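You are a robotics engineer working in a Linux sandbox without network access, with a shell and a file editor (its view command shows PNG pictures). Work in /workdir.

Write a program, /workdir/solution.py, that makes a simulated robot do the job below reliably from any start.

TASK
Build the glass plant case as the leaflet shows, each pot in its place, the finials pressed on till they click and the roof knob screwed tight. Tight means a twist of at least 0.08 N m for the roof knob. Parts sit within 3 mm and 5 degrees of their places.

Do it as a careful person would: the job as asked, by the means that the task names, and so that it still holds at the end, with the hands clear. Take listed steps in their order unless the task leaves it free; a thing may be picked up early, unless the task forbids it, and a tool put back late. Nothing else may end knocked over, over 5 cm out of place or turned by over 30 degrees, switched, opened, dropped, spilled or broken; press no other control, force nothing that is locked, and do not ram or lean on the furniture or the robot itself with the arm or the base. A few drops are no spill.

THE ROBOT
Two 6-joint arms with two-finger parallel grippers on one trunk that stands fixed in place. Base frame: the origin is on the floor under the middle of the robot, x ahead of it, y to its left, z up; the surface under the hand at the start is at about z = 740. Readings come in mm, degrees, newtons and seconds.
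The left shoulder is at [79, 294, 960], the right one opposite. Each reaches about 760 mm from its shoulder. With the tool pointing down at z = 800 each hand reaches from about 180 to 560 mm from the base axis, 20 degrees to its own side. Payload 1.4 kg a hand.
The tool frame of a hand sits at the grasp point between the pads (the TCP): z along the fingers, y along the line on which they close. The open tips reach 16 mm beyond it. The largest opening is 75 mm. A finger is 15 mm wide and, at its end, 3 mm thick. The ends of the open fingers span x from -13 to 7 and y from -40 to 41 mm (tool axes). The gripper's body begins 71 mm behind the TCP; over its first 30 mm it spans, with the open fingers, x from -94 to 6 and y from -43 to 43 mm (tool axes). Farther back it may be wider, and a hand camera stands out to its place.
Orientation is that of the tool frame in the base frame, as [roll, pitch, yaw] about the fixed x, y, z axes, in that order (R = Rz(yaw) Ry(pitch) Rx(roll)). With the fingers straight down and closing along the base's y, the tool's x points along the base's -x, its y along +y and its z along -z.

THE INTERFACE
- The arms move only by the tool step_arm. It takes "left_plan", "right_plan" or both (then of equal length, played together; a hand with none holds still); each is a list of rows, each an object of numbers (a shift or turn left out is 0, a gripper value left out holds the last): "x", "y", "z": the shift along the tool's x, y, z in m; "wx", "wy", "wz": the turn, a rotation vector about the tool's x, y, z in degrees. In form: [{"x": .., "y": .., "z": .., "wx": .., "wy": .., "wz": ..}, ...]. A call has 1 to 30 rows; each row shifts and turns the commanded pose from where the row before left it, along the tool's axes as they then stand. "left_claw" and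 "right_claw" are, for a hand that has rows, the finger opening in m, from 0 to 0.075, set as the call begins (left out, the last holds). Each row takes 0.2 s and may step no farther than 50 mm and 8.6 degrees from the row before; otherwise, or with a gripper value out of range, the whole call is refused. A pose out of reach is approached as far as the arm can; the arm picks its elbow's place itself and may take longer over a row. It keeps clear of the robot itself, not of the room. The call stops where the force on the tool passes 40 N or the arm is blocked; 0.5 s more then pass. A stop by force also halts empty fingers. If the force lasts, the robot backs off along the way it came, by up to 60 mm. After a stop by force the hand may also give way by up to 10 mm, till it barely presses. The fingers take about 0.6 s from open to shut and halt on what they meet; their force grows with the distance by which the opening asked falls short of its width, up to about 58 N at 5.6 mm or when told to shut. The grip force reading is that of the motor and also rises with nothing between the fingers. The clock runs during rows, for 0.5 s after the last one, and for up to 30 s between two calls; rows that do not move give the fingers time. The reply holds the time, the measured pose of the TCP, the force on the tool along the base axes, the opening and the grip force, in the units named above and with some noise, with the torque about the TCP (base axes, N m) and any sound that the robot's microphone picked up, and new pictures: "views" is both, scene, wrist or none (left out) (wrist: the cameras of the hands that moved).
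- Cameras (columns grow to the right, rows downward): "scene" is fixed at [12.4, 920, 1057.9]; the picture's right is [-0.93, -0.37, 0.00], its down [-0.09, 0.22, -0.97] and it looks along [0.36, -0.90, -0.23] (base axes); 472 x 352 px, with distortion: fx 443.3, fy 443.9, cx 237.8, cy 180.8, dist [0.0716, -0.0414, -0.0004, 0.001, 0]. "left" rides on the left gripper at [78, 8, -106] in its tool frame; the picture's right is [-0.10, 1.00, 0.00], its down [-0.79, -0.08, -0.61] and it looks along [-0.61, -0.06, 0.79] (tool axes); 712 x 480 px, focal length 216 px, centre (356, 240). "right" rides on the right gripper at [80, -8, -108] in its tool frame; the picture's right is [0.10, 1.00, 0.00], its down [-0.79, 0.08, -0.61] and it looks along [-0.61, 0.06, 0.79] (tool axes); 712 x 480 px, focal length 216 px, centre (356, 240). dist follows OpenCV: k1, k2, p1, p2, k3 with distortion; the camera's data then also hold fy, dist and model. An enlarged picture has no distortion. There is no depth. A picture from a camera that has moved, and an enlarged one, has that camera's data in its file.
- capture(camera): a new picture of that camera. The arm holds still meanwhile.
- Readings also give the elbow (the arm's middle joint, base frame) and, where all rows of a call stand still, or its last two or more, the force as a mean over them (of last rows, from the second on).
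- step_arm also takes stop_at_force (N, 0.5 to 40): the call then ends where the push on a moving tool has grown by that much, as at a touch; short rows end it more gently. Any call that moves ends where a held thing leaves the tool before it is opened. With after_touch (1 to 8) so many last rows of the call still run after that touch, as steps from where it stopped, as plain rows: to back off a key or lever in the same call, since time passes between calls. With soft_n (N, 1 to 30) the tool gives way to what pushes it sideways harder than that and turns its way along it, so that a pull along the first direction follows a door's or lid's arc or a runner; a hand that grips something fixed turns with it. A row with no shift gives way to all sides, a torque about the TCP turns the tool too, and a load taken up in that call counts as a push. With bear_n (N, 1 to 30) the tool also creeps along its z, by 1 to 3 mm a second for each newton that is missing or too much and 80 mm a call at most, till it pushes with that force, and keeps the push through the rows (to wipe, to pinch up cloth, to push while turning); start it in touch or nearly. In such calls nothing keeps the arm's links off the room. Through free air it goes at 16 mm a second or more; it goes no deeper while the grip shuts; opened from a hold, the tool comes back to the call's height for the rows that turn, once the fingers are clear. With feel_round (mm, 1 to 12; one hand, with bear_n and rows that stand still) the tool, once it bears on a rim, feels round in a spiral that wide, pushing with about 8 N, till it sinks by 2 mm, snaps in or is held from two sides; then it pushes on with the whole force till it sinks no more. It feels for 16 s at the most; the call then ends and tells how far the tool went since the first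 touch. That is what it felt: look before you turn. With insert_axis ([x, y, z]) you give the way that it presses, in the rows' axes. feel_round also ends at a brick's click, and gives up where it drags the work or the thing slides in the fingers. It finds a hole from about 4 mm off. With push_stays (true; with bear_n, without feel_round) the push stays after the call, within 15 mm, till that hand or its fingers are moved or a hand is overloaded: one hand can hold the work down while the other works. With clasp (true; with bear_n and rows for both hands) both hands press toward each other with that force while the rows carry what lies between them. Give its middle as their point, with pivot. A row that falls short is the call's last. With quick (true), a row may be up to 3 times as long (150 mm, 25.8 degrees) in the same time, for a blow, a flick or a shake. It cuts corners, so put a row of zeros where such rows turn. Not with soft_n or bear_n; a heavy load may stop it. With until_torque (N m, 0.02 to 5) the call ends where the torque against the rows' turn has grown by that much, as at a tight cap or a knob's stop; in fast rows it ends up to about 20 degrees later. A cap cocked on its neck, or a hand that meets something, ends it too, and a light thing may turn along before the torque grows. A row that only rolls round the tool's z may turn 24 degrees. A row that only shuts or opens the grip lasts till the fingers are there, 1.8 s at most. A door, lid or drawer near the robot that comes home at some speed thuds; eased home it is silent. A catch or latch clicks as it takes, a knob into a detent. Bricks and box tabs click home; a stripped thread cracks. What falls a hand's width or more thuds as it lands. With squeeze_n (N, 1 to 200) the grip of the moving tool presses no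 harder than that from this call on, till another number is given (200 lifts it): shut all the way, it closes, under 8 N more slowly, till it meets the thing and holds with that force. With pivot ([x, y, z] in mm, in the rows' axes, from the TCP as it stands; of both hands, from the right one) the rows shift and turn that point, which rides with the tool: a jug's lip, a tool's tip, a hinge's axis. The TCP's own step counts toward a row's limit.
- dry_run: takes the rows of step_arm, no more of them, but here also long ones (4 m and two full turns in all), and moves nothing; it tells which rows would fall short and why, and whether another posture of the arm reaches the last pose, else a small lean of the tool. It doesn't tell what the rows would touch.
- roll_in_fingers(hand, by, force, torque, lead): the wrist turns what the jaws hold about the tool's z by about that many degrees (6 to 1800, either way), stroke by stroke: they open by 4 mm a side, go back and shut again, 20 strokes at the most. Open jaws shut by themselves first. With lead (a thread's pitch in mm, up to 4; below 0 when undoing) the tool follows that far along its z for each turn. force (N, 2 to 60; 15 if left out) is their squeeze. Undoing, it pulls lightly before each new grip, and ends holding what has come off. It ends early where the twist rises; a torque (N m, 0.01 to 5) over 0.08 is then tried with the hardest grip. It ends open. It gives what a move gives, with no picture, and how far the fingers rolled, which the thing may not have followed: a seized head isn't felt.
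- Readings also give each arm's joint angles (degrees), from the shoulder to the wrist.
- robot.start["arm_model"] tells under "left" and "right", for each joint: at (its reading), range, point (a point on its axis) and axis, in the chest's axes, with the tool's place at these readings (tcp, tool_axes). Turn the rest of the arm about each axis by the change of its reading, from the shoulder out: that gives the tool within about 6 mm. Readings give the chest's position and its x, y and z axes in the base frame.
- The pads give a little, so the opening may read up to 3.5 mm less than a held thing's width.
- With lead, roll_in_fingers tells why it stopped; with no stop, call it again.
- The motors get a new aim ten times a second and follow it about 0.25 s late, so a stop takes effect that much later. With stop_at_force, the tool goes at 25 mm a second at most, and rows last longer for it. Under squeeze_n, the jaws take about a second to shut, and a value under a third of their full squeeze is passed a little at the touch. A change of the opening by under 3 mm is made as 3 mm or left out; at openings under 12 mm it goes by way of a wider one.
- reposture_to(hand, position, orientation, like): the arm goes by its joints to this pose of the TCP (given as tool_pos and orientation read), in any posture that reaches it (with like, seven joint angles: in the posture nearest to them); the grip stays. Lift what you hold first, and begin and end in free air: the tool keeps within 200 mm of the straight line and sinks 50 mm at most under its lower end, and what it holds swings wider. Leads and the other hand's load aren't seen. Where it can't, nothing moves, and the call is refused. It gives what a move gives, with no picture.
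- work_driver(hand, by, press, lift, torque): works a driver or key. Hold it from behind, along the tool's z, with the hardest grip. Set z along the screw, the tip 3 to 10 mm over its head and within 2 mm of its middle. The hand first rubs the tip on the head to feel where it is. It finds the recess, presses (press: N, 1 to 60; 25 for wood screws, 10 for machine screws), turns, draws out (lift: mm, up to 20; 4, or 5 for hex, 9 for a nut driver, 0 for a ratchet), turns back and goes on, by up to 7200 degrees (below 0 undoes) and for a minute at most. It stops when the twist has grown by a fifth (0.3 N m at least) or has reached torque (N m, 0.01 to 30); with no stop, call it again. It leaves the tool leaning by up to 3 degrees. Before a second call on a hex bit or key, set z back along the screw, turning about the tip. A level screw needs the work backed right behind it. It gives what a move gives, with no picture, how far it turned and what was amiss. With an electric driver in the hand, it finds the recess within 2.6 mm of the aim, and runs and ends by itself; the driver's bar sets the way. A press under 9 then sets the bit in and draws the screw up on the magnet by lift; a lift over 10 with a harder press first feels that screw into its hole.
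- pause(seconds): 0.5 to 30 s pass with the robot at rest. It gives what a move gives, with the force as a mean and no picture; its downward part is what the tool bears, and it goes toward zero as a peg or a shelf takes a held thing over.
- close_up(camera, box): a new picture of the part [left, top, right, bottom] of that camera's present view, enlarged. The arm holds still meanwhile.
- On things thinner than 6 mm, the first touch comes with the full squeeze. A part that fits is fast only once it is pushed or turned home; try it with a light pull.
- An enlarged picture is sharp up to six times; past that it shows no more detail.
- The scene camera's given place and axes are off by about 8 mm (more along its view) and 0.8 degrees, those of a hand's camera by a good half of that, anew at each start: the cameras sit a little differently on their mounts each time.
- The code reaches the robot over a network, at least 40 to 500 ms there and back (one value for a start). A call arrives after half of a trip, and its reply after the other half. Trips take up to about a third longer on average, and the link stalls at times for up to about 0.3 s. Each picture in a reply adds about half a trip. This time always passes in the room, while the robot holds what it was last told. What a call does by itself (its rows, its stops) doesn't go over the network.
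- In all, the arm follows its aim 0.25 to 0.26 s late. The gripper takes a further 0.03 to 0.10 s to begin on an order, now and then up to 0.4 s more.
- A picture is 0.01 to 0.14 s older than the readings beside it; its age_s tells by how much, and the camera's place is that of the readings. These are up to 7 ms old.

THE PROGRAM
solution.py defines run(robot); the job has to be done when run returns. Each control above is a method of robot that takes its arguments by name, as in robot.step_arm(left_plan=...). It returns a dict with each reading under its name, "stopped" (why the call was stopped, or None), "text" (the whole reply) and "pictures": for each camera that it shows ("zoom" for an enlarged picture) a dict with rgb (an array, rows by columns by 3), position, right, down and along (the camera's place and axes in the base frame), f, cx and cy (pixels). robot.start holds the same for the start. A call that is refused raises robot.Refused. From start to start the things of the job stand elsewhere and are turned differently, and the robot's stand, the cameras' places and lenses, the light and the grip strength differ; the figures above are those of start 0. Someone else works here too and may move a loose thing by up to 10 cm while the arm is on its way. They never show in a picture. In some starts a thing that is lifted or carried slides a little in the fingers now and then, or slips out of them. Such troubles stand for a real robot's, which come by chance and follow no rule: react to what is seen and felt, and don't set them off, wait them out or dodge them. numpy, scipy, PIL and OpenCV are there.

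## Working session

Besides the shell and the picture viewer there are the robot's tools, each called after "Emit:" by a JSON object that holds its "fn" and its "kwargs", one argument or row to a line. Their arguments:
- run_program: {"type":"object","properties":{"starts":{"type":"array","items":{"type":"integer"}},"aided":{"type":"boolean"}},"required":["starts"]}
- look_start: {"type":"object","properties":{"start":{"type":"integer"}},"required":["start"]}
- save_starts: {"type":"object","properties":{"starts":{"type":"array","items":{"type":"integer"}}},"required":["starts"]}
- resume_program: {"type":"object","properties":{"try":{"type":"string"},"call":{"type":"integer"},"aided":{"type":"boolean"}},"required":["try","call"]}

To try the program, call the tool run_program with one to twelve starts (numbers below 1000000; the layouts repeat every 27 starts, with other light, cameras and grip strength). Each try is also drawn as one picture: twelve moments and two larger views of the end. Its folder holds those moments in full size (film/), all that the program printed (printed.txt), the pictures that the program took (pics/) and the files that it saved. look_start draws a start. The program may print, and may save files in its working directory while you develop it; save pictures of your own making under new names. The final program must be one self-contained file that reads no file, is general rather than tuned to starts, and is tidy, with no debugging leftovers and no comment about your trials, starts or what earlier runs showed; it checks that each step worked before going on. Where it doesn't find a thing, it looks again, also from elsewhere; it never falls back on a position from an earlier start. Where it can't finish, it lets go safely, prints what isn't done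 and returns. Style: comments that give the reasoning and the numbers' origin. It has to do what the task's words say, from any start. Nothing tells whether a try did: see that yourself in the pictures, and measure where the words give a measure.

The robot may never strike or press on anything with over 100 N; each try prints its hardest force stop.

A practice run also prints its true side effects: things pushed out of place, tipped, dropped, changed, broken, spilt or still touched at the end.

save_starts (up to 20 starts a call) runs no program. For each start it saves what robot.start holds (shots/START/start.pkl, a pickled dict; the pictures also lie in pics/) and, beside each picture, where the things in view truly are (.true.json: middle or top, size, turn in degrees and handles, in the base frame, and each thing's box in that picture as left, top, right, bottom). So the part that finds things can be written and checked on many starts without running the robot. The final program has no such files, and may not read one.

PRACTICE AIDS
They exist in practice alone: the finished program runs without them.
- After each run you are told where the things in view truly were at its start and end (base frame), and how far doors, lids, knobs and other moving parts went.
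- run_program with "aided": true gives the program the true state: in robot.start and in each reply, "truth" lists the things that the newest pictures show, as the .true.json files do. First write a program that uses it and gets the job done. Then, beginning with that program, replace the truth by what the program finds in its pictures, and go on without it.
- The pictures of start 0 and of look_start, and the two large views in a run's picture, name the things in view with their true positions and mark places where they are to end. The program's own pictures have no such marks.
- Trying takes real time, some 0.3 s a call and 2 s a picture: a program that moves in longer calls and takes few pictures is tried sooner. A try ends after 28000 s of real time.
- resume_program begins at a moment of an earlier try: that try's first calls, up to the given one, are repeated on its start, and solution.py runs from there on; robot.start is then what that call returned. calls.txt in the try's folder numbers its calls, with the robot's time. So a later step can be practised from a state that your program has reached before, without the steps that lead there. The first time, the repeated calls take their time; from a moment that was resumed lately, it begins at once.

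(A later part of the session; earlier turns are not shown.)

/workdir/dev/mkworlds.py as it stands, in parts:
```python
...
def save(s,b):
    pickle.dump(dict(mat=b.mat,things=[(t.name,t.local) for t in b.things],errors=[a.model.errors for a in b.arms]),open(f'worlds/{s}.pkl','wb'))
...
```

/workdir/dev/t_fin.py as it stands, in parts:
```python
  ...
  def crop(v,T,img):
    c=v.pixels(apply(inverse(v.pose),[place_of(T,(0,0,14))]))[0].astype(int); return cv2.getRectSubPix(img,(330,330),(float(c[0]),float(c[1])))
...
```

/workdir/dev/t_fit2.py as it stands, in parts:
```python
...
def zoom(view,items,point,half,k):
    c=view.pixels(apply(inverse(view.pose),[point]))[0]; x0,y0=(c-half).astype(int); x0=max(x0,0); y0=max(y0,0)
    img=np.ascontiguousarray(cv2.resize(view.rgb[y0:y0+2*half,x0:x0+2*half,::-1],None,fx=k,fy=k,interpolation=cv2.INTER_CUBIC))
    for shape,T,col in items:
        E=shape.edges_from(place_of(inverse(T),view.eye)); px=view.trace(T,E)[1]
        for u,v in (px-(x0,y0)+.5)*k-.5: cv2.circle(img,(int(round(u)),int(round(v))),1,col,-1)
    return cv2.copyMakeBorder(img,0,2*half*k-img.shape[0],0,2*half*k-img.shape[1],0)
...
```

Emit:
{"fn": "run_program", "kwargs": {
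  "starts": [140,141,142,145,162,163,164,167]
}}

```text
start 140: the program ran to its end; ended at 1371 s after 829 calls; force stops 0; side effects: none; picture: runs/078_start140/film.png
truly, at the start (base frame, mm): case plinth middle [475.0, 198.0, 752.0], turned -102.0 degrees; pot grid middle [326.0, 422.0, 758.0], turned -81.0 degrees; orange thumb pot middle [294.0, 140.0, 773.0], turned 170.0 degrees; blue thumb pot middle [420.0, 556.0, 773.0], turned 156.0 degrees; yellow thumb pot middle [432.0, 439.0, 773.0], turned -100.0 degrees; white thumb pot middle [523.0, 571.0, 773.0], turned 126.0 degrees; corner post middle [372.0, -199.0, 819.0], turned -124.0 degrees; corner post middle [410.0, -225.0, 819.0], turned -124.0 degrees; corner post middle [449.0, -250.0, 819.0], turned -124.0 degrees; corner post middle [487.0, -276.0, 819.0], turned -124.0 degrees; short pane middle [519.0, 424.0, 799.0], turned -82.0 degrees; short pane middle [555.0, 429.0, 799.0], turned -82.0 degrees; long pane middle [591.0, 434.0, 799.0], turned -82.0 degrees; long pane middle [626.0, 439.0, 799.0], turned -82.0 degrees; top frame middle [351.0, -11.0, 745.0], turned 173.0 degrees; glazed roof middle [532.0, -17.0, 775.0], turned -90.0 degrees
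truly, at the end (base frame, mm): case plinth middle [363.0, 138.0, 752.0], turned -91.0 degrees; pot grid middle [363.0, 139.0, 764.0], turned -91.0 degrees; orange thumb pot middle [386.0, 174.0, 779.0], turned 171.0 degrees; blue thumb pot middle [385.0, 103.0, 779.0], turned 98.0 degrees; yellow thumb pot middle [343.0, 175.0, 779.0], turned -97.0 degrees; white thumb pot middle [342.0, 104.0, 779.0], turned 139.0 degrees; corner post middle [419.0, 217.0, 821.0], turned -91.0 degrees; corner post middle [309.0, 219.0, 821.0], turned -1.0 degrees; corner post middle [417.0, 57.0, 821.0], turned -1.0 degrees; corner post middle [307.0, 59.0, 821.0], turned -1.0 degrees; short pane middle [365.0, 218.0, 818.0], turned 179.0 degrees; short pane middle [362.0, 58.0, 818.0], turned 179.0 degrees; long pane middle [308.0, 139.0, 818.0], turned 89.0 degrees; long pane middle [418.0, 136.0, 818.0], turned 89.0 degrees; top frame middle [363.0, 138.0, 879.0], turned -91.0 degrees; glazed roof middle [363.0, 138.0, 912.0], turned -92.0 degrees
The finial needs another try: the finial is not where it was expected.
The knob holds a twist of 0.44 N m.
The case is built.

start 141: the program ran to its end; ended at 1598 s after 787 calls; force stops 0; side effects: none; picture: runs/078_start141/film.png
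truly, at the start (base frame, mm): case plinth middle [567.0, 74.0, 752.0], turned 175.0 degrees; pot grid middle [310.0, 321.0, 758.0], turned -73.0 degrees; orange thumb pot middle [352.0, 145.0, 773.0], turned 4.0 degrees; blue thumb pot middle [418.0, 161.0, 773.0], turned -50.0 degrees; yellow thumb pot middle [455.0, 579.0, 773.0], turned 8.0 degrees; white thumb pot middle [348.0, 533.0, 773.0], turned 19.0 degrees; corner post middle [394.0, -325.0, 819.0], turned -76.0 degrees; corner post middle [439.0, -314.0, 819.0], turned -76.0 degrees; corner post middle [483.0, -303.0, 819.0], turned -76.0 degrees; corner post middle [528.0, -291.0, 819.0], turned -76.0 degrees; short pane middle [433.0, 413.0, 799.0], turned -92.0 degrees; short pane middle [469.0, 411.0, 799.0], turned -92.0 degrees; long pane middle [505.0, 410.0, 799.0], turned -92.0 degrees; long pane middle [541.0, 409.0, 799.0], turned -92.0 degrees; top frame middle [371.0, -56.0, 745.0], turned -90.0 degrees; glazed roof middle [535.0, -118.0, 775.0], turned -12.0 degrees
truly, at the end (base frame, mm): case plinth middle [399.0, 40.0, 752.0], turned -160.0 degrees; pot grid middle [400.0, 39.0, 764.0], turned -160.0 degrees; orange thumb pot middle [441.0, 31.0, 779.0], turned 40.0 degrees; blue thumb pot middle [373.0, 7.0, 779.0], turned 95.0 degrees; yellow thumb pot middle [426.0, 72.0, 779.0], turned -154.0 degrees; white thumb pot middle [358.0, 46.0, 779.0], turned -111.0 degrees; corner post middle [456.0, 118.0, 821.0], turned -160.0 degrees; corner post middle [493.0, 15.0, 821.0], turned -70.0 degrees; corner post middle [305.0, 64.0, 821.0], turned -70.0 degrees; corner post middle [342.0, -39.0, 821.0], turned 20.0 degrees; short pane middle [324.0, 12.0, 818.0], turned 109.0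 degrees; short pane middle [475.0, 66.0, 818.0], turned 109.0 degrees; long pane middle [381.0, 92.0, 818.0], turned -161.0 degrees; long pane middle [418.0, -12.0, 818.0], turned -161.0 degrees; top frame middle [399.0, 40.0, 879.0], turned -161.0 degrees; glazed roof middle [399.0, 40.0, 912.0], turned 18.0 degrees
The white pot needs another try: the white pot is not where it was expected.
The post needs another try: the post does not sit in its place.
The post needs another try: the post did not come out of the post stand.
The finial needs another try: the right hand lost its load.
The knob holds a twist of 0.42 N m.
The case is built.

start 142: the program ran to its end; ended at 1435 s after 737 calls; force stops 0; side effects: none; picture: runs/078_start142/film.png
truly, at the start (base frame, mm): case plinth middle [514.0, 91.0, 752.0], turned 154.0 degrees; pot grid middle [388.0, 336.0, 758.0], turned 29.0 degrees; orange thumb pot middle [434.0, 455.0, 773.0], turned 57.0 degrees; blue thumb pot middle [281.0, 501.0, 773.0], turned 131.0 degrees; yellow thumb pot middle [332.0, 192.0, 773.0], turned -175.0 degrees; white thumb pot middle [381.0, 521.0, 773.0], turned -168.0 degrees; corner post middle [347.0, -317.0, 819.0], turned -100.0 degrees; corner post middle [392.0, -325.0, 819.0], turned -100.0 degrees; corner post middle [438.0, -332.0, 819.0], turned -100.0 degrees; corner post middle [483.0, -340.0, 819.0], turned -100.0 degrees; short pane middle [541.0, 363.0, 799.0], turned -90.0 degrees; short pane middle [577.0, 363.0, 799.0], turned -90.0 degrees; long pane middle [613.0, 363.0, 799.0], turned -90.0 degrees; long pane middle [649.0, 363.0, 799.0], turned -90.0 degrees; top frame middle [385.0, -169.0, 745.0], turned -93.0 degrees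; glazed roof middle [604.0, -119.0, 775.0], turned 1.0 degrees
truly, at the end (base frame, mm): case plinth middle [389.0, 38.0, 752.0], turned -170.0 degrees; pot grid middle [389.0, 37.0, 764.0], turned -170.0 degrees; orange thumb pot middle [428.0, 22.0, 779.0], turned 27.0 degrees; blue thumb pot middle [357.0, 9.0, 779.0], turned -6.0 degrees; yellow thumb pot middle [421.0, 65.0, 779.0], turned -161.0 degrees; white thumb pot middle [351.0, 53.0, 779.0], turned 52.0 degrees; corner post middle [459.0, 106.0, 821.0], turned -80.0 degrees; corner post middle [301.0, 79.0, 821.0], turned 10.0 degrees; corner post middle [320.0, -30.0, 821.0], turned -80.0 degrees; short pane middle [310.0, 25.0, 818.0], turned 99.0 degrees; short pane middle [468.0, 52.0, 818.0], turned 100.0 degrees; long pane middle [381.0, 92.0, 818.0], turned -171.0 degrees; long pane middle [399.0, -16.0, 818.0], turned -171.0 degrees; top frame middle [389.0, 38.0, 879.0], turned 9.0 degrees; glazed roof middle [389.0, 38.0, 912.0], turned 8.0 degrees; finial middle [459.0, 106.0, 899.0], turned 70.0 degrees
The grid needs another try: the grid is not where it was expected.
The knob holds a twist of 0.43 N m.
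The case is built.

start 145: the program ran to its end; ended at 1461 s after 752 calls; force stops 0; side effects: none; picture: runs/078_start145/film.png
truly, at the start (base frame, mm): case plinth middle [351.0, 90.0, 752.0], turned 172.0 degrees; pot grid middle [360.0, 279.0, 758.0], turned 89.0 degrees; orange thumb pot middle [262.0, 314.0, 773.0], turned 158.0 degrees; blue thumb pot middle [393.0, 440.0, 773.0], turned -126.0 degrees; yellow thumb pot middle [312.0, 505.0, 773.0], turned 17.0 degrees; white thumb pot middle [271.0, 390.0, 773.0], turned 21.0 degrees; corner post middle [426.0, -336.0, 819.0], turned -89.0 degrees; corner post middle [472.0, -335.0, 819.0], turned -89.0 degrees; corner post middle [518.0, -334.0, 819.0], turned -89.0 degrees; corner post middle [564.0, -333.0, 819.0], turned -89.0 degrees; short pane middle [470.0, 327.0, 799.0], turned -102.0 degrees; short pane middle [505.0, 320.0, 799.0], turned -102.0 degrees; long pane middle [540.0, 313.0, 799.0], turned -102.0 degrees; long pane middle [576.0, 305.0, 799.0], turned -102.0 degrees; top frame middle [314.0, -139.0, 745.0], turned -98.0 degrees; glazed roof middle [489.0, -174.0, 775.0], turned 116.0 degrees
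truly, at the end (base frame, mm): case plinth middle [351.0, 90.0, 752.0], turned 172.0 degrees; pot grid middle [351.0, 90.0, 764.0], turned -8.0 degrees; orange thumb pot middle [318.0, 118.0, 779.0], turned 169.0 degrees; blue thumb pot middle [389.0, 107.0, 779.0], turned -115.0 degrees; yellow thumb pot middle [313.0, 75.0, 779.0], turned -73.0 degrees; white thumb pot middle [385.0, 64.0, 779.0], turned -136.0 degrees; corner post middle [438.0, 133.0, 821.0], turned -8.0 degrees; corner post middle [423.0, 25.0, 821.0], turned -8.0 degrees; corner post middle [280.0, 156.0, 821.0], turned -8.0 degrees; corner post middle [264.0, 47.0, 821.0], turned -8.0 degrees; short pane middle [272.0, 103.0, 818.0], turned 81.0 degrees; short pane middle [430.0, 80.0, 818.0], turned 82.0 degrees; long pane middle [360.0, 145.0, 818.0], turned 171.0 degrees; long pane middle [344.0, 36.0, 818.0], turned 172.0 degrees; top frame middle [351.0, 91.0, 879.0], turned -9.0 degrees; glazed roof middle [351.0, 90.0, 912.0], turned 171.0 degrees
The knob holds a twist of 0.31 N m.
The case is built.

start 162: the program ran to its end; ended at 1300 s after 710 calls; force stops 0; side effects: none; picture: runs/078_start162/film.png
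truly, at the start (base frame, mm): case plinth middle [496.0, 80.0, 752.0], turned 24.0 degrees; pot grid middle [286.0, 249.0, 758.0], turned -98.0 degrees; orange thumb pot middle [206.0, 394.0, 773.0], turned -180.0 degrees; blue thumb pot middle [338.0, 504.0, 773.0], turned 42.0 degrees; yellow thumb pot middle [442.0, 477.0, 773.0], turned -97.0 degrees; white thumb pot middle [279.0, 395.0, 773.0], turned 50.0 degrees; corner post middle [348.0, -360.0, 819.0], turned -93.0 degrees; corner post middle [394.0, -362.0, 819.0], turned -93.0 degrees; corner post middle [440.0, -365.0, 819.0], turned -93.0 degrees; corner post middle [486.0, -368.0, 819.0], turned -93.0 degrees; short pane middle [379.0, 348.0, 799.0], turned -95.0 degrees; short pane middle [415.0, 345.0, 799.0], turned -95.0 degrees; long pane middle [450.0, 342.0, 799.0], turned -95.0 degrees; long pane middle [486.0, 338.0, 799.0], turned -95.0 degrees; top frame middle [348.0, -180.0, 745.0], turned -87.0 degrees; glazed roof middle [577.0, -247.0, 775.0], turned 85.0 degrees
truly, at the end (base frame, mm): case plinth middle [342.0, 38.0, 752.0], turned -1.0 degrees; pot grid middle [341.0, 37.0, 764.0], turned 178.0 degrees; orange thumb pot middle [306.0, 60.0, 779.0], turned 152.0 degrees; blue thumb pot middle [378.0, 58.0, 779.0], turned 119.0 degrees; yellow thumb pot middle [305.0, 16.0, 779.0], turned 115.0 degrees; white thumb pot middle [378.0, 14.0, 779.0], turned -86.0 degrees; corner post middle [423.0, 90.0, 821.0], turned -1.0 degrees; corner post middle [421.0, -20.0, 821.0], turned -92.0 degrees; corner post middle [263.0, 95.0, 821.0], turned -1.0 degrees; corner post middle [260.0, -15.0, 821.0], turned -1.0 degrees; short pane middle [262.0, 41.0, 818.0], turned 88.0 degrees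; short pane middle [422.0, 36.0, 818.0], turned 88.0 degrees; long pane middle [344.0, 93.0, 818.0], turned 178.0 degrees; long pane middle [341.0, -17.0, 818.0], turned 178.0 degrees; top frame middle [342.0, 37.0, 879.0], turned -2.0 degrees; glazed roof middle [342.0, 37.0, 912.0], turned 177.0 degrees
The grid needs another try: the grid has moved.
The knob holds a twist of 0.36 N m.
The case is built.

start 163: the program ran to its end; ended at 1502 s after 739 calls; force stops 0; side effects: none; picture: runs/078_start163/film.png
truly, at the start (base frame, mm): case plinth middle [476.0, 82.0, 752.0], turned -86.0 degrees; pot grid middle [374.0, 292.0, 758.0], turned 84.0 degrees; orange thumb pot middle [317.0, 131.0, 773.0], turned 7.0 degrees; blue thumb pot middle [462.0, 464.0, 773.0], turned 61.0 degrees; yellow thumb pot middle [280.0, 257.0, 773.0], turned 53.0 degrees; white thumb pot middle [355.0, 420.0, 773.0], turned -143.0 degrees; corner post middle [438.0, -280.0, 819.0], turned -113.0 degrees; corner post middle [480.0, -297.0, 819.0], turned -113.0 degrees; corner post middle [523.0, -315.0, 819.0], turned -113.0 degrees; corner post middle [565.0, -333.0, 819.0], turned -113.0 degrees; short pane middle [491.0, 303.0, 799.0], turned -73.0 degrees; short pane middle [526.0, 314.0, 799.0], turned -73.0 degrees; long pane middle [560.0, 324.0, 799.0], turned -73.0 degrees; long pane middle [594.0, 335.0, 799.0], turned -73.0 degrees; top frame middle [372.0, -128.0, 745.0], turned -90.0 degrees; glazed roof middle [568.0, -125.0, 775.0], turned 88.0 degrees
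truly, at the end (base frame, mm): case plinth middle [376.0, 69.0, 752.0], turned -88.0 degrees; pot grid middle [377.0, 68.0, 764.0], turned 93.0 degrees; orange thumb pot middle [396.0, 105.0, 779.0], turned -16.0 degrees; blue thumb pot middle [400.0, 35.0, 779.0], turned 81.0 degrees; yellow thumb pot middle [354.0, 102.0, 779.0], turned 105.0 degrees; white thumb pot middle [357.0, 32.0, 779.0], turned 71.0 degrees; corner post middle [428.0, 151.0, 821.0], turned 2.0 degrees; corner post middle [318.0, 147.0, 821.0], turned 2.0 degrees; corner post middle [434.0, -9.0, 821.0], turned -88.0 degrees; corner post middle [324.0, -14.0, 821.0], turned -88.0 degrees; short pane middle [374.0, 149.0, 818.0], turned 2.0 degrees; short pane middle [380.0, -11.0, 818.0], turned 2.0 degrees; long pane middle [321.0, 66.0, 818.0], turned -88.0 degrees; long pane middle [431.0, 71.0, 818.0], turned -88.0 degrees; top frame middle [376.0, 69.0, 879.0], turned -88.0 degrees; glazed roof middle [376.0, 69.0, 912.0], turned 91.0 degrees
The knob holds a twist of 0.33 N m.
The case is built.

start 164: the program ran to its end; ended at 1422 s after 854 calls; force stops 0; side effects: none; picture: runs/078_start164/film.png
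truly, at the start (base frame, mm): case plinth middle [437.0, 200.0, 752.0], turned -90.0 degrees; pot grid middle [346.0, 400.0, 758.0], turned -54.0 degrees; orange thumb pot middle [488.0, 594.0, 773.0], turned -161.0 degrees; blue thumb pot middle [360.0, 609.0, 773.0], turned -65.0 degrees; yellow thumb pot middle [306.0, 146.0, 773.0], turned -19.0 degrees; white thumb pot middle [347.0, 538.0, 773.0], turned 36.0 degrees; corner post middle [559.0, -173.0, 819.0], turned -97.0 degrees; corner post middle [605.0, -179.0, 819.0], turned -97.0 degrees; corner post middle [651.0, -185.0, 819.0], turned -97.0 degrees; corner post middle [696.0, -191.0, 819.0], turned -97.0 degrees; short pane middle [509.0, 401.0, 799.0], turned -75.0 degrees; short pane middle [544.0, 410.0, 799.0], turned -75.0 degrees; long pane middle [579.0, 419.0, 799.0], turned -75.0 degrees; long pane middle [614.0, 429.0, 799.0], turned -75.0 degrees; top frame middle [373.0, -6.0, 745.0], turned -179.0 degrees; glazed roof middle [561.0, -19.0, 775.0], turned -116.0 degrees
truly, at the end (base frame, mm): case plinth middle [437.0, 200.0, 752.0], turned -90.0 degrees; pot grid middle [437.0, 200.0, 764.0], turned -90.0 degrees; orange thumb pot middle [459.0, 236.0, 779.0], turned -169.0 degrees; blue thumb pot middle [459.0, 164.0, 779.0], turned 177.0 degrees; yellow thumb pot middle [416.0, 236.0, 779.0], turned 43.0 degrees; white thumb pot middle [416.0, 165.0, 779.0], turned 122.0 degrees; corner post middle [492.0, 280.0, 821.0], turned 0.0 degrees; corner post middle [382.0, 280.0, 821.0], turned 0.0 degrees; corner post middle [492.0, 120.0, 821.0], turned -90.0 degrees; corner post middle [382.0, 120.0, 821.0], turned 0.0 degrees; short pane middle [438.0, 280.0, 818.0], turned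 0.0 degrees; short pane middle [438.0, 120.0, 818.0], turned 0.0 degrees; long pane middle [382.0, 201.0, 818.0], turned -90.0 degrees; long pane middle [492.0, 201.0, 818.0], turned -90.0 degrees; top frame middle [437.0, 200.0, 879.0], turned -90.0 degrees; glazed roof middle [437.0, 200.0, 913.0], turned -91.0 degrees
The knob holds a twist of 0.46 N m.
The case is built.

start 167: the program ran to its end; ended at 1421 s after 820 calls; force stops 0; side effects: none; picture: runs/078_start167/film.png
truly, at the start (base frame, mm): case plinth middle [475.0, 198.0, 752.0], turned -102.0 degrees; pot grid middle [326.0, 422.0, 758.0], turned -81.0 degrees; orange thumb pot middle [294.0, 140.0, 773.0], turned 170.0 degrees; blue thumb pot middle [420.0, 556.0, 773.0], turned 156.0 degrees; yellow thumb pot middle [432.0, 439.0, 773.0], turned -100.0 degrees; white thumb pot middle [523.0, 571.0, 773.0], turned 126.0 degrees; corner post middle [372.0, -199.0, 819.0], turned -124.0 degrees; corner post middle [410.0, -225.0, 819.0], turned -124.0 degrees; corner post middle [449.0, -250.0, 819.0], turned -124.0 degrees; corner post middle [487.0, -276.0, 819.0], turned -124.0 degrees; short pane middle [519.0, 424.0, 799.0], turned -82.0 degrees; short pane middle [555.0, 429.0, 799.0], turned -82.0 degrees; long pane middle [591.0, 434.0, 799.0], turned -82.0 degrees; long pane middle [626.0, 439.0, 799.0], turned -82.0 degrees; top frame middle [351.0, -11.0, 745.0], turned 173.0 degrees; glazed roof middle [532.0, -17.0, 775.0], turned -90.0 degrees
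truly, at the end (base frame, mm): case plinth middle [363.0, 139.0, 752.0], turned -91.0 degrees; pot grid middle [364.0, 138.0, 764.0], turned -91.0 degrees; orange thumb pot middle [386.0, 175.0, 779.0], turned -6.0 degrees; blue thumb pot middle [385.0, 102.0, 779.0], turned 98.0 degrees; yellow thumb pot middle [344.0, 174.0, 779.0], turned -97.0 degrees; white thumb pot middle [342.0, 104.0, 779.0], turned 140.0 degrees; corner post middle [420.0, 218.0, 821.0], turned -91.0 degrees; corner post middle [310.0, 220.0, 821.0], turned -1.0 degrees; corner post middle [417.0, 58.0, 821.0], turned -1.0 degrees; corner post middle [307.0, 60.0, 821.0], turned -1.0 degrees; short pane middle [365.0, 219.0, 818.0], turned 179.0 degrees; short pane middle [362.0, 59.0, 818.0], turned 179.0 degrees; long pane middle [308.0, 140.0, 818.0], turned 89.0 degrees; long pane middle [418.0, 137.0, 818.0], turned 89.0 degrees; top frame middle [363.0, 139.0, 879.0], turned -92.0 degrees; glazed roof middle [363.0, 139.0, 912.0], turned -92.0 degrees
The orange pot needs another try: the left hand lost its load.
The pane needs another try: the pane did not come out of the pane rack.
The knob holds a twist of 0.40 N m.
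The case is built.
```

```bash
cd /workdir && ls runs/078_start140/film | head -20 && python3 - <<'E'
from PIL import Image, ImageDraw
import glob
ims=[]
for s in (140,141,142,145,162,163,164,167):
    f=sorted(glob.glob(f'runs/078_start{s}/pics/*zoom.png'))
    print(s,len(f),f[-1], Image.open(f[-1]).size)
E
```

```text
00_0s.png
01_39s.png
02_84s.png
03_152s.png
04_223s.png
05_313s.png
06_488s.png
07_672s.png
08_875s.png
09_1023s.png
10_1195s.png
11_1371s.png
140 186 runs/078_start140/pics/836_zoom.png (712, 480)
141 186 runs/078_start141/pics/792_zoom.png (712, 480)
142 175 runs/078_start142/pics/740_zoom.png (712, 480)
145 167 runs/078_start145/pics/761_zoom.png (712, 480)
162 174 runs/078_start162/pics/711_zoom.png (712, 480)
163 173 runs/078_start163/pics/742_zoom.png (712, 480)
164 184 runs/078_start164/pics/868_zoom.png (712, 480)
167 189 runs/078_start167/pics/829_zoom.png (712, 480)
```

```bash
cd /workdir && python3 - <<'E'
from PIL import Image, ImageDraw
import glob
S=(140,141,142,145,162,163,164,167)
W,H=500,337
M=Image.new('RGB',(W*4,H*4))
for i,s in enumerate(S):
    film=Image.open(f'runs/078_start{s}/film.png').convert('RGB')
    last=Image.open(sorted(glob.glob(f'runs/078_start{s}/film/*.png'))[-1]).convert('RGB')
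    f=sorted(glob.glob(f'runs/078_start{s}/pics/*zoom.png'))
    z=Image.open(f[-1]).convert('RGB').resize((W,H))
    x,y=(i%2)*2*W,(i//2)*H
    M.paste(last.resize((int(H*last.width/last.height),H)),(x,y)); M.paste(z,(x+W,y))
    ImageDraw.Draw(M).text((x+4,y+4),str(s),fill=(255,255,0))
M.save('/tmp/ends.png')
E
```

```text
(no output)
```

View /tmp/ends.png

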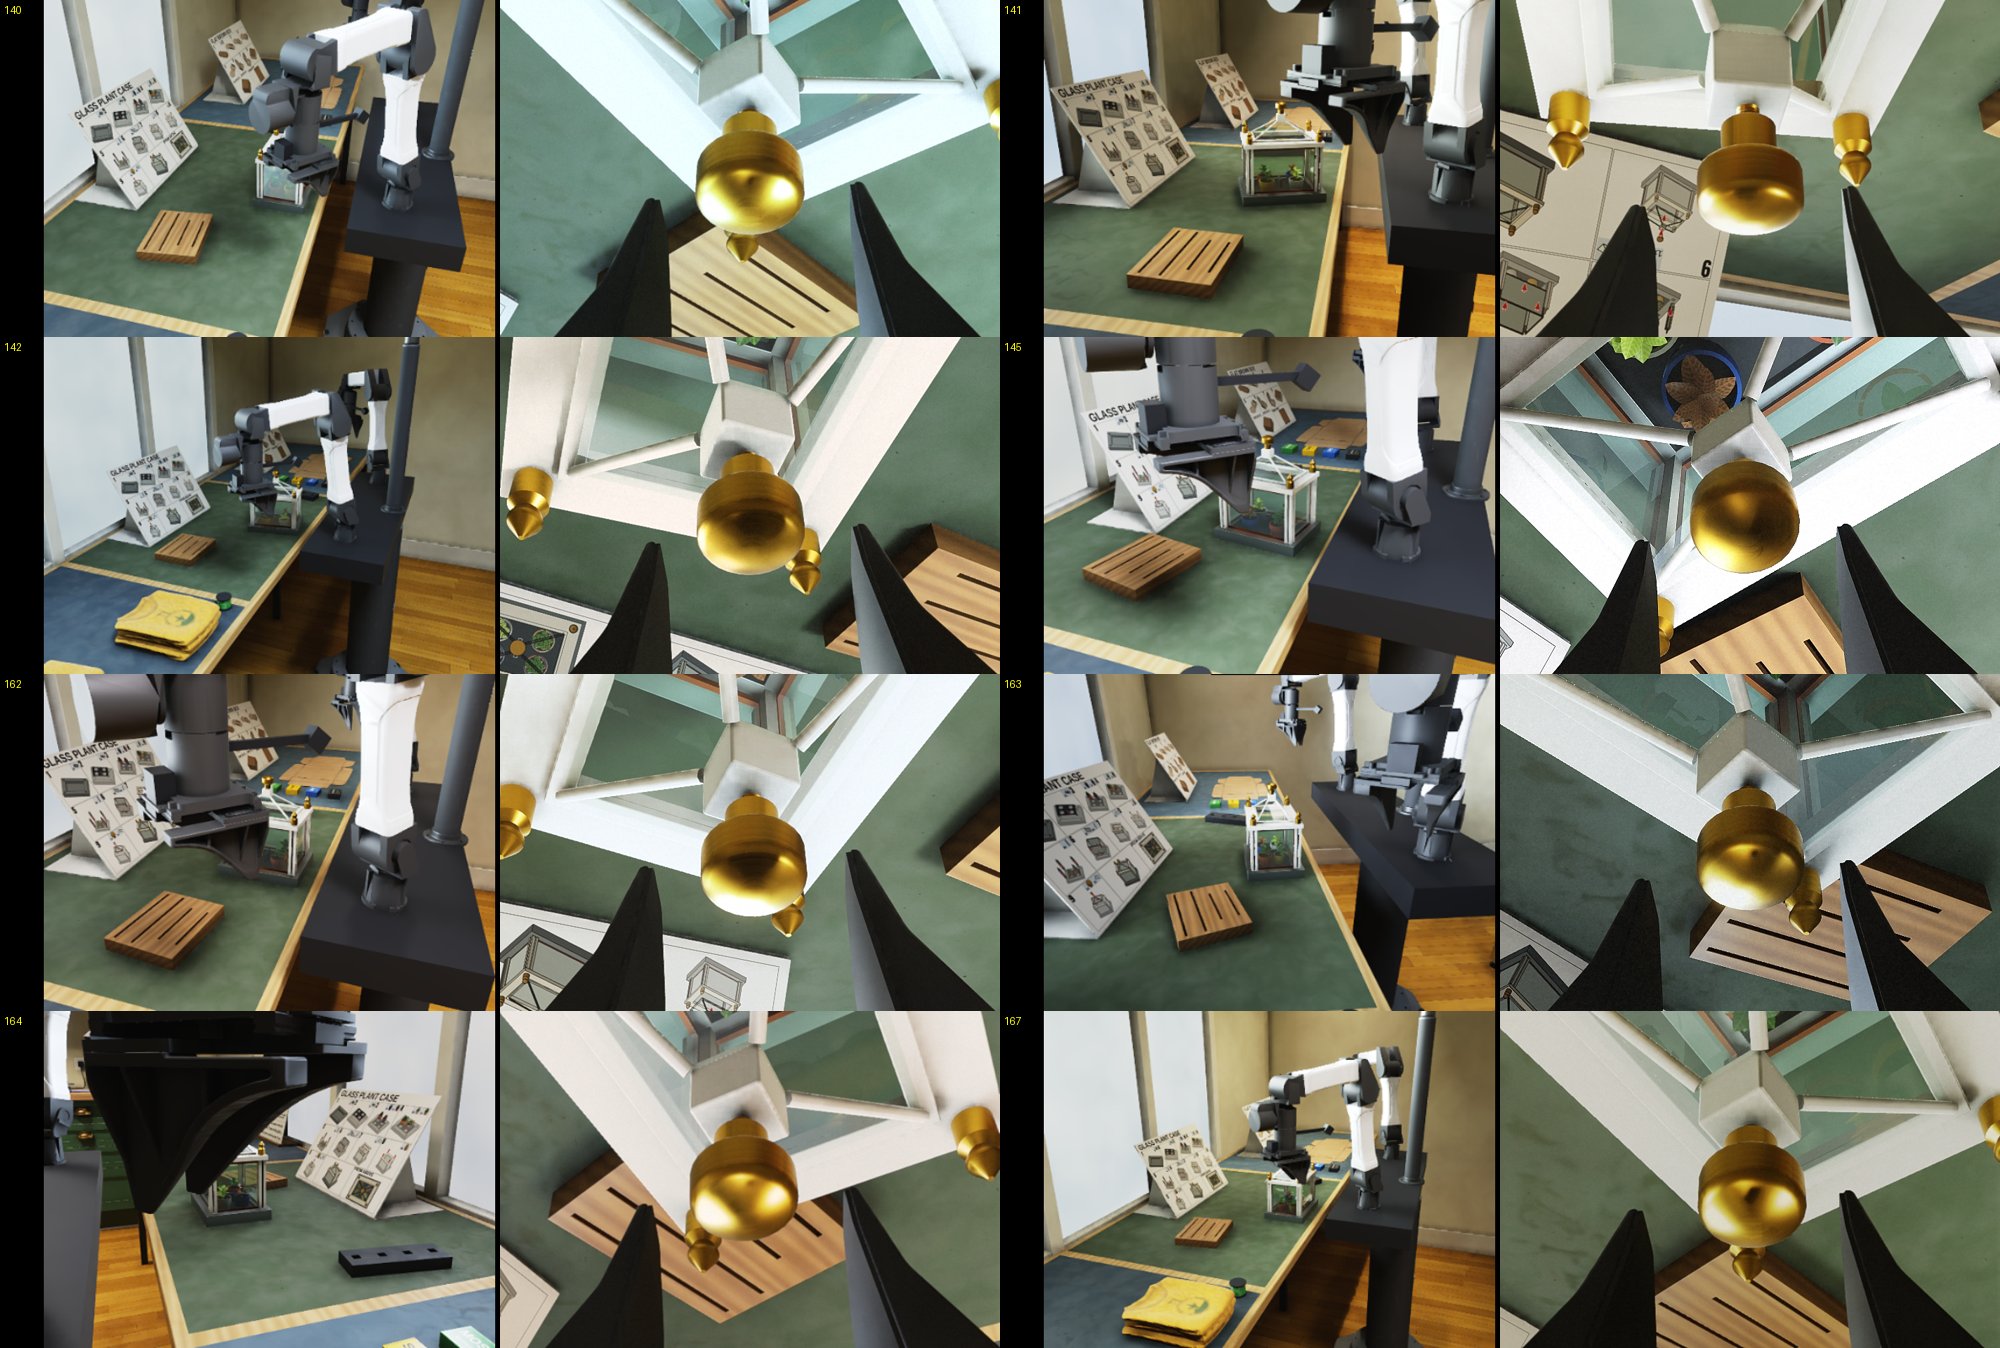

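```bash
cd /workdir && for s in 141 140 145; do echo == $s; grep -n "roll_in" runs/078_start$s/calls.txt | cut -c1-260; done; grep -n "def fit_knob" -A95 solution.py
```

```text
== 141
== 140
== 145
2677:    def fit_knob(self):
2678-        seat = self.seats[KNOB]
2679-        for last_chance in (False, False, True):
2680-            if not self.knob.base:
2681-                self.carry(self.knob, seat)
2682-            try:
2683-                return self.screw_on(self.knob)
2684-            except Trouble as trouble:
2685-                if last_chance:
2686-                    raise
2687-                print("The knob needs another try: %s." % trouble)
2688-                self.look_again(self.plinth)
2689-                self.locate(self.knob, [seat])
2690-
2691-    def stand_down(self):
2692-        """Puts down what a hand still holds, and takes both hands clear."""
2693-        for arm in sorted(self.arms, key=lambda arm: arm.parked):
2694-            held = self.carried(arm)
2695-            with contextlib.suppress(Trouble):
2696-                if held:
2697-                    self.carry(held, None)
2698-            with contextlib.suppress(Trouble):
2699-                if self.carried(arm):
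2700-                    self.abandon(arm, held)
2701-                self.park(arm)
2702-
2703-    def abandon(self, arm, thing):
2704-        """Lowers a part that nothing will take till it rests on what is below, and leaves it there."""
2705-        arm.slide(raised(arm.pose, TABLE - apply(thing.pose, thing.shape.hull)[:, 2].min() - 5), stop_at_force=8)
2706-        thing.put(thing.pose)
2707-        self.let_go(arm, thing)
2708-
2709-    def steps(self):
2710-        yield "finding the parts", self.survey
2711-        yield "bringing the plinth within reach", self.site_plinth
2712-        yield "the grid", functools.partial(self.carry, self.grid, self.seats[GRID])
2713-        for colour in POT_COLOURS:
2714-            yield "the %s pot" % colour, functools.partial(self.plant, colour)
2715-        yield "the posts", self.gather
2716-        for _ in range(4):
2717-            yield "the posts", functools.partial(self.fit_next, self.posts, self.sockets)
2718-        for pane in self.panes[::-1]:  # the nearest is the handle by which the rack is moved
2719-            yield "the panes", functools.partial(self.fit_pane, pane)
2720-        yield "the frame", self.gather
2721-        yield "the frame", functools.partial(self.carry, self.frame, self.seats[FRAME])
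2722-        for _ in range(4):
2723-            yield "the finials", self.fit_finial
2724-        yield "the roof", functools.partial(self.carry, self.roof, self.seats[ROOF])
2725-        yield "the knob", self.fit_knob
2726-
2727-
2728-def run(robot):
2729-    job = Job(robot)
2730-    steps = list(job.steps())
2731-    try:
2732-        while steps:
2733-            steps[0][1]()
2734-            del steps[0]
2735-        print("The case is built.")
2736-    except Exception as reason:  # whatever it is, the hands still have to be made safe
2737-        print("Stopped: %s. Not done: %s." % (reason, ", ".join(dict(steps))))
2738-    job.stand_down()
```

View /workdir/runs/078_start141/pics/792_zoom.png

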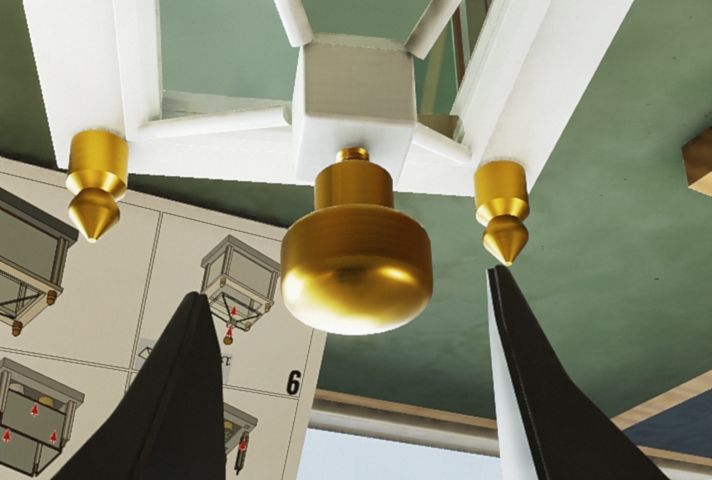

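```bash
cd /workdir && grep -n "def screw_on" -A62 solution.py; grep -n "KNOB" solution.py | head -40; for s in 141 140 145; do echo == $s; tail -n 16 runs/078_start$s/calls.txt | cut -c1-200; done
```

```text
2364:    def screw_on(self, knob):
2365-        """Turns the knob stroke by stroke till it binds. Squeezing with 35 N, the pads slip on it at
2366-        about 0.5 N m, which spares the thread."""
2367-        arm, tools = self.stroke(knob)
2368-        local = self.grasp(knob, Leg(arm, inverse(knob.pose) @ tools[0], KNOB.openings[0], None))
2369-        axis = shift(*place_of(arm.pose @ local, (0, 0, 18)))
2370-        tools = axis @ turn(Z_AXIS, -6 * np.arange(len(tools))) @ inverse(axis) @ arm.aimed
2371-        # The command lies a little off the plan, and a stroke that met a joint's limit would end there.
2372-        room = arm.kin.slack(arm.joints_for(np.array([tools, raised(tools, -2.5)]))).min(0)
2373-        tools = tools[longest_run(room > min(1.5, np.median(room) - 0.1))]
2374-
2375-        def reached():
2376-            return gap(tools, arm.pose)[1].argmin()
2377-
2378-        arm.held_width, friction, twist = 0.0, None, 0.0
2379-        for _ in range(600 // len(tools)):  # ten turns
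2380-            arm.set_fingers(0, squeeze_n=35)
2381-            if arm.width < KNOB.width - 6:
2382-                break
2383-            if arm.follow(arm.joints_for(raised(tools[reached():], -2.5)), 45, until_torque=0.25):
2384-                # A stop takes the strain off, so the twist is put on once more to be read at rest.
2385-                arm.slide(axis @ turn(Z_AXIS, -9) @ inverse(axis) @ arm.pose, stride=12)
2386-            friction = np.clip(arm.twist, 0, 0.15) if friction is None else friction
2387-            twist = arm.twist - friction
2388-            if twist > TIGHT:
2389-                break
2390-            arm.follow(arm.joints_for(tools[reached()::-1]), 45, 3, opening=35)
2391-        self.let_go(arm, knob)
2392-        if twist <= TIGHT:
2393-            raise Trouble("the knob did not get tight")
2394-        print("The knob holds a twist of %.2f N m." % twist)
2395-        knob.put(raised(self.seats[KNOB].pose, -THREAD), self.plinth)
2396-
2397-    def let_go(self, arm, thing):
2398-        """Takes the strain off the arm first, or it would spring against the part. On the table,
2399-        the fingertips must not be left bearing on it."""
2400-        arm.slide(raised(shift(*-0.7 * arm.sag) @ arm.pose, -1 if thing.base else 1))
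2401-        self.withdraw(arm, thing.kind.back, max(arm.width, thing.kind.width) + (20 if thing.kind is KNOB else 9))
2402-
2403-    def check_seated(self, arm, thing, goal):
2404-        """Looks whether the part has stayed where it was let go."""
2405-        view = arm.view(thing.middle, thing.shape.radius + 25)
2406-        if not self.can_show(view, thing):
2407-            return  # a pane may be hidden by a post; it was felt to be home
2408-        doubt = np.hstack([table_doubt(goal, view, 1.0, 0.5), np.diag([0, 0, 0, 0.6, 0.6, 0])])
2409-        # Since it was felt to be home, a fair fit there counts for more than a better one elsewhere.
2410-        fit = fit_pose(thing.shape, goal, doubt, [view.behind(self.blockers([thing]))])
2411-        seen = fit.pose if fit.good(0.58) else self.see([thing], [view], doubt, goal)
2412-        off = place_of(seen, thing.shape.middle) - place_of(goal, thing.shape.middle)
2413-        ray = unit(thing.middle - view.eye)
2414-        off -= 0.6 * (off @ ray) * ray  # one picture tells the distance least well
2415-        if norm(off[:2]) > 2.8 or abs(off[2]) > 4 or lean_of(inverse(goal) @ seen) > 4:
2416-            thing.put(seen, thing.base)
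2417-            raise Trouble("the %s does not sit in its place" % thing.name)
2418-
2419-    def set_down(self, thing, leg):
2420-        arm, seat = leg.arm, leg.seat
2421-        # If the seen place does not take it, places round that are tried.
2422-        for x, y in ((0, 0), (0, 0), (1.2, 0), (-1.2, 0), (0, 1.2), (0, -1.2)):
2423-            goal = shift(x, y) @ self.hover(thing, leg)
2424-            arm.clicked = False
2425-            height = self.lower(arm, thing, goal, seat)
2426-            if seat is self.seats[KNOB]:  # it drops so little that only a picture can tell
699:FINIAL, KNOB, POT, POST = finial_kind(), knob_kind(), pot_kind(), post_kind()
1305:        self.knob = self.add("knob", KNOB)
1803:                      KNOB: Seat(shift(z=199.5 + THREAD), plinth, 3, 0.6, 1.3, (FRAME, FINIAL))}
1883:            if seat is self.seats[KNOB]:  # the hand has to go on turning from there
1950:            fine = self.turnable(arm, tools, knob) & self.turnable(arm, tools @ shift(z=-KNOB.back), knob)
2024:        for kind, seats in jobs + [(kind, [self.seats[kind]]) for kind in (FRAME, ROOF, KNOB)]:
2275:        if seat is self.seats[KNOB]:  # the roof has a little play on the frame
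2368:        local = self.grasp(knob, Leg(arm, inverse(knob.pose) @ tools[0], KNOB.openings[0], None))
2381:            if arm.width < KNOB.width - 6:
2395:        knob.put(raised(self.seats[KNOB].pose, -THREAD), self.plinth)
2401:        self.withdraw(arm, thing.kind.back, max(arm.width, thing.kind.width) + (20 if thing.kind is KNOB else 9))
2426:            if seat is self.seats[KNOB]:  # it drops so little that only a picture can tell
2433:        if seat is self.seats[KNOB]:
2440:        if seat.base and seat not in (*self.pins, self.seats[KNOB]):  # those are yet to be made fast
2469:        rakes = [self.frame] * (thing.kind in (POT, KNOB, FINIAL)) + [self.roof] * (thing.kind is FINIAL)
2678:        seat = self.seats[KNOB]
== 141
772 1544.2 s step_arm
773 1546.0 s step_arm
774 1550.7 s step_arm
775 1556.2 s step_arm
776 1557.7 s step_arm
777 1562.5 s step_arm
778 1568.1 s step_arm
779 1570.2 s step_arm
780 1574.9 s step_arm
781 1580.5 s step_arm
782 1582.3 s step_arm
783 1586.6 s step_arm
784 1589.0 s step_arm
785 1590.5 s step_arm
786 1593.0 s step_arm
787 1597.8 s step_arm
== 140
814 1323.3 s step_arm
815 1324.7 s step_arm
816 1329.5 s step_arm
817 1335.2 s step_arm
818 1336.6 s step_arm
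819 1341.3 s step_arm
820 1346.9 s step_arm
821 1348.1 s step_arm
822 1352.9 s step_arm
823 1358.3 s step_arm
824 1359.5 s step_arm
825 1362.7 s step_arm
826 1364.7 s step_arm
827 1365.9 s step_arm
828 1368.1 s step_arm
829 1371.5 s step_arm
== 145
737 1409.6 s step_arm
738 1411.1 s step_arm
739 1416.2 s step_arm
740 1421.8 s step_arm
741 1423.8 s step_arm
742 1428.9 s step_arm
743 1434.8 s step_arm
744 1436.3 s step_arm
745 1441.3 s step_arm
746 1447.1 s step_arm
747 1448.7 s step_arm
748 1451.4 s step_arm
749 1453.7 s step_arm
750 1455.2 s step_arm
751 1457.8 s step_arm
752 1461.2 s step_arm
```

```bash
cd /workdir && grep -n "^THREAD\|^TIGHT" solution.py; for s in 140 141 142 145 162 163 164 167; do n=$(grep -n close_up runs/078_start$s/calls.txt | tail -1); echo "$s last picture: $n ; end: $(tail -1 runs/078_start$s/calls.txt)"; done; python3 - <<'E'
from PIL import Image
import glob
M=Image.new('RGB',(1500,600))
for i,(s,box) in enumerate([(141,(235,90,345,222)),(145,(205,95,315,227)),(163,(200,100,310,232))]):
    im=Image.open(sorted(glob.glob(f'runs/078_start{s}/film/*.png'))[-1]).convert('RGB')
    print(im.size)
    k=im.width/472
    M.paste(im.crop([int(v*k) for v in (box[0]-35*(s==141),box[1],box[2]-35*(s==141),box[3])]).resize((500,600),Image.LANCZOS),(500*i,0))
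M.save('/tmp/k.png')
E
```

```text
1748:THREAD = 5.2  # how far the knob sinks as it is screwed on, in about six turns
2085:TIGHT = 0.2  # N m: well over the 0.08 that count as tight, so as to stand clear of the reading's noise
140 last picture: 781:781 1203.3 s close_up ; end: 829 1371.5 s step_arm
141 last picture: 737:737 1411.1 s close_up ; end: 787 1597.8 s step_arm
142 last picture: 686:686 1250.8 s close_up ; end: 737 1434.4 s step_arm
145 last picture: 704:704 1280.4 s close_up ; end: 752 1461.2 s step_arm
162 last picture: 657:657 1118.7 s close_up ; end: 710 1299.6 s step_arm
163 last picture: 687:687 1309.5 s close_up ; end: 739 1501.8 s step_arm
164 last picture: 812:812 1273.9 s close_up ; end: 854 1422.3 s step_arm
167 last picture: 773:773 1251.9 s close_up ; end: 820 1420.6 s step_arm
(640, 400)
(640, 400)
(640, 400)
```

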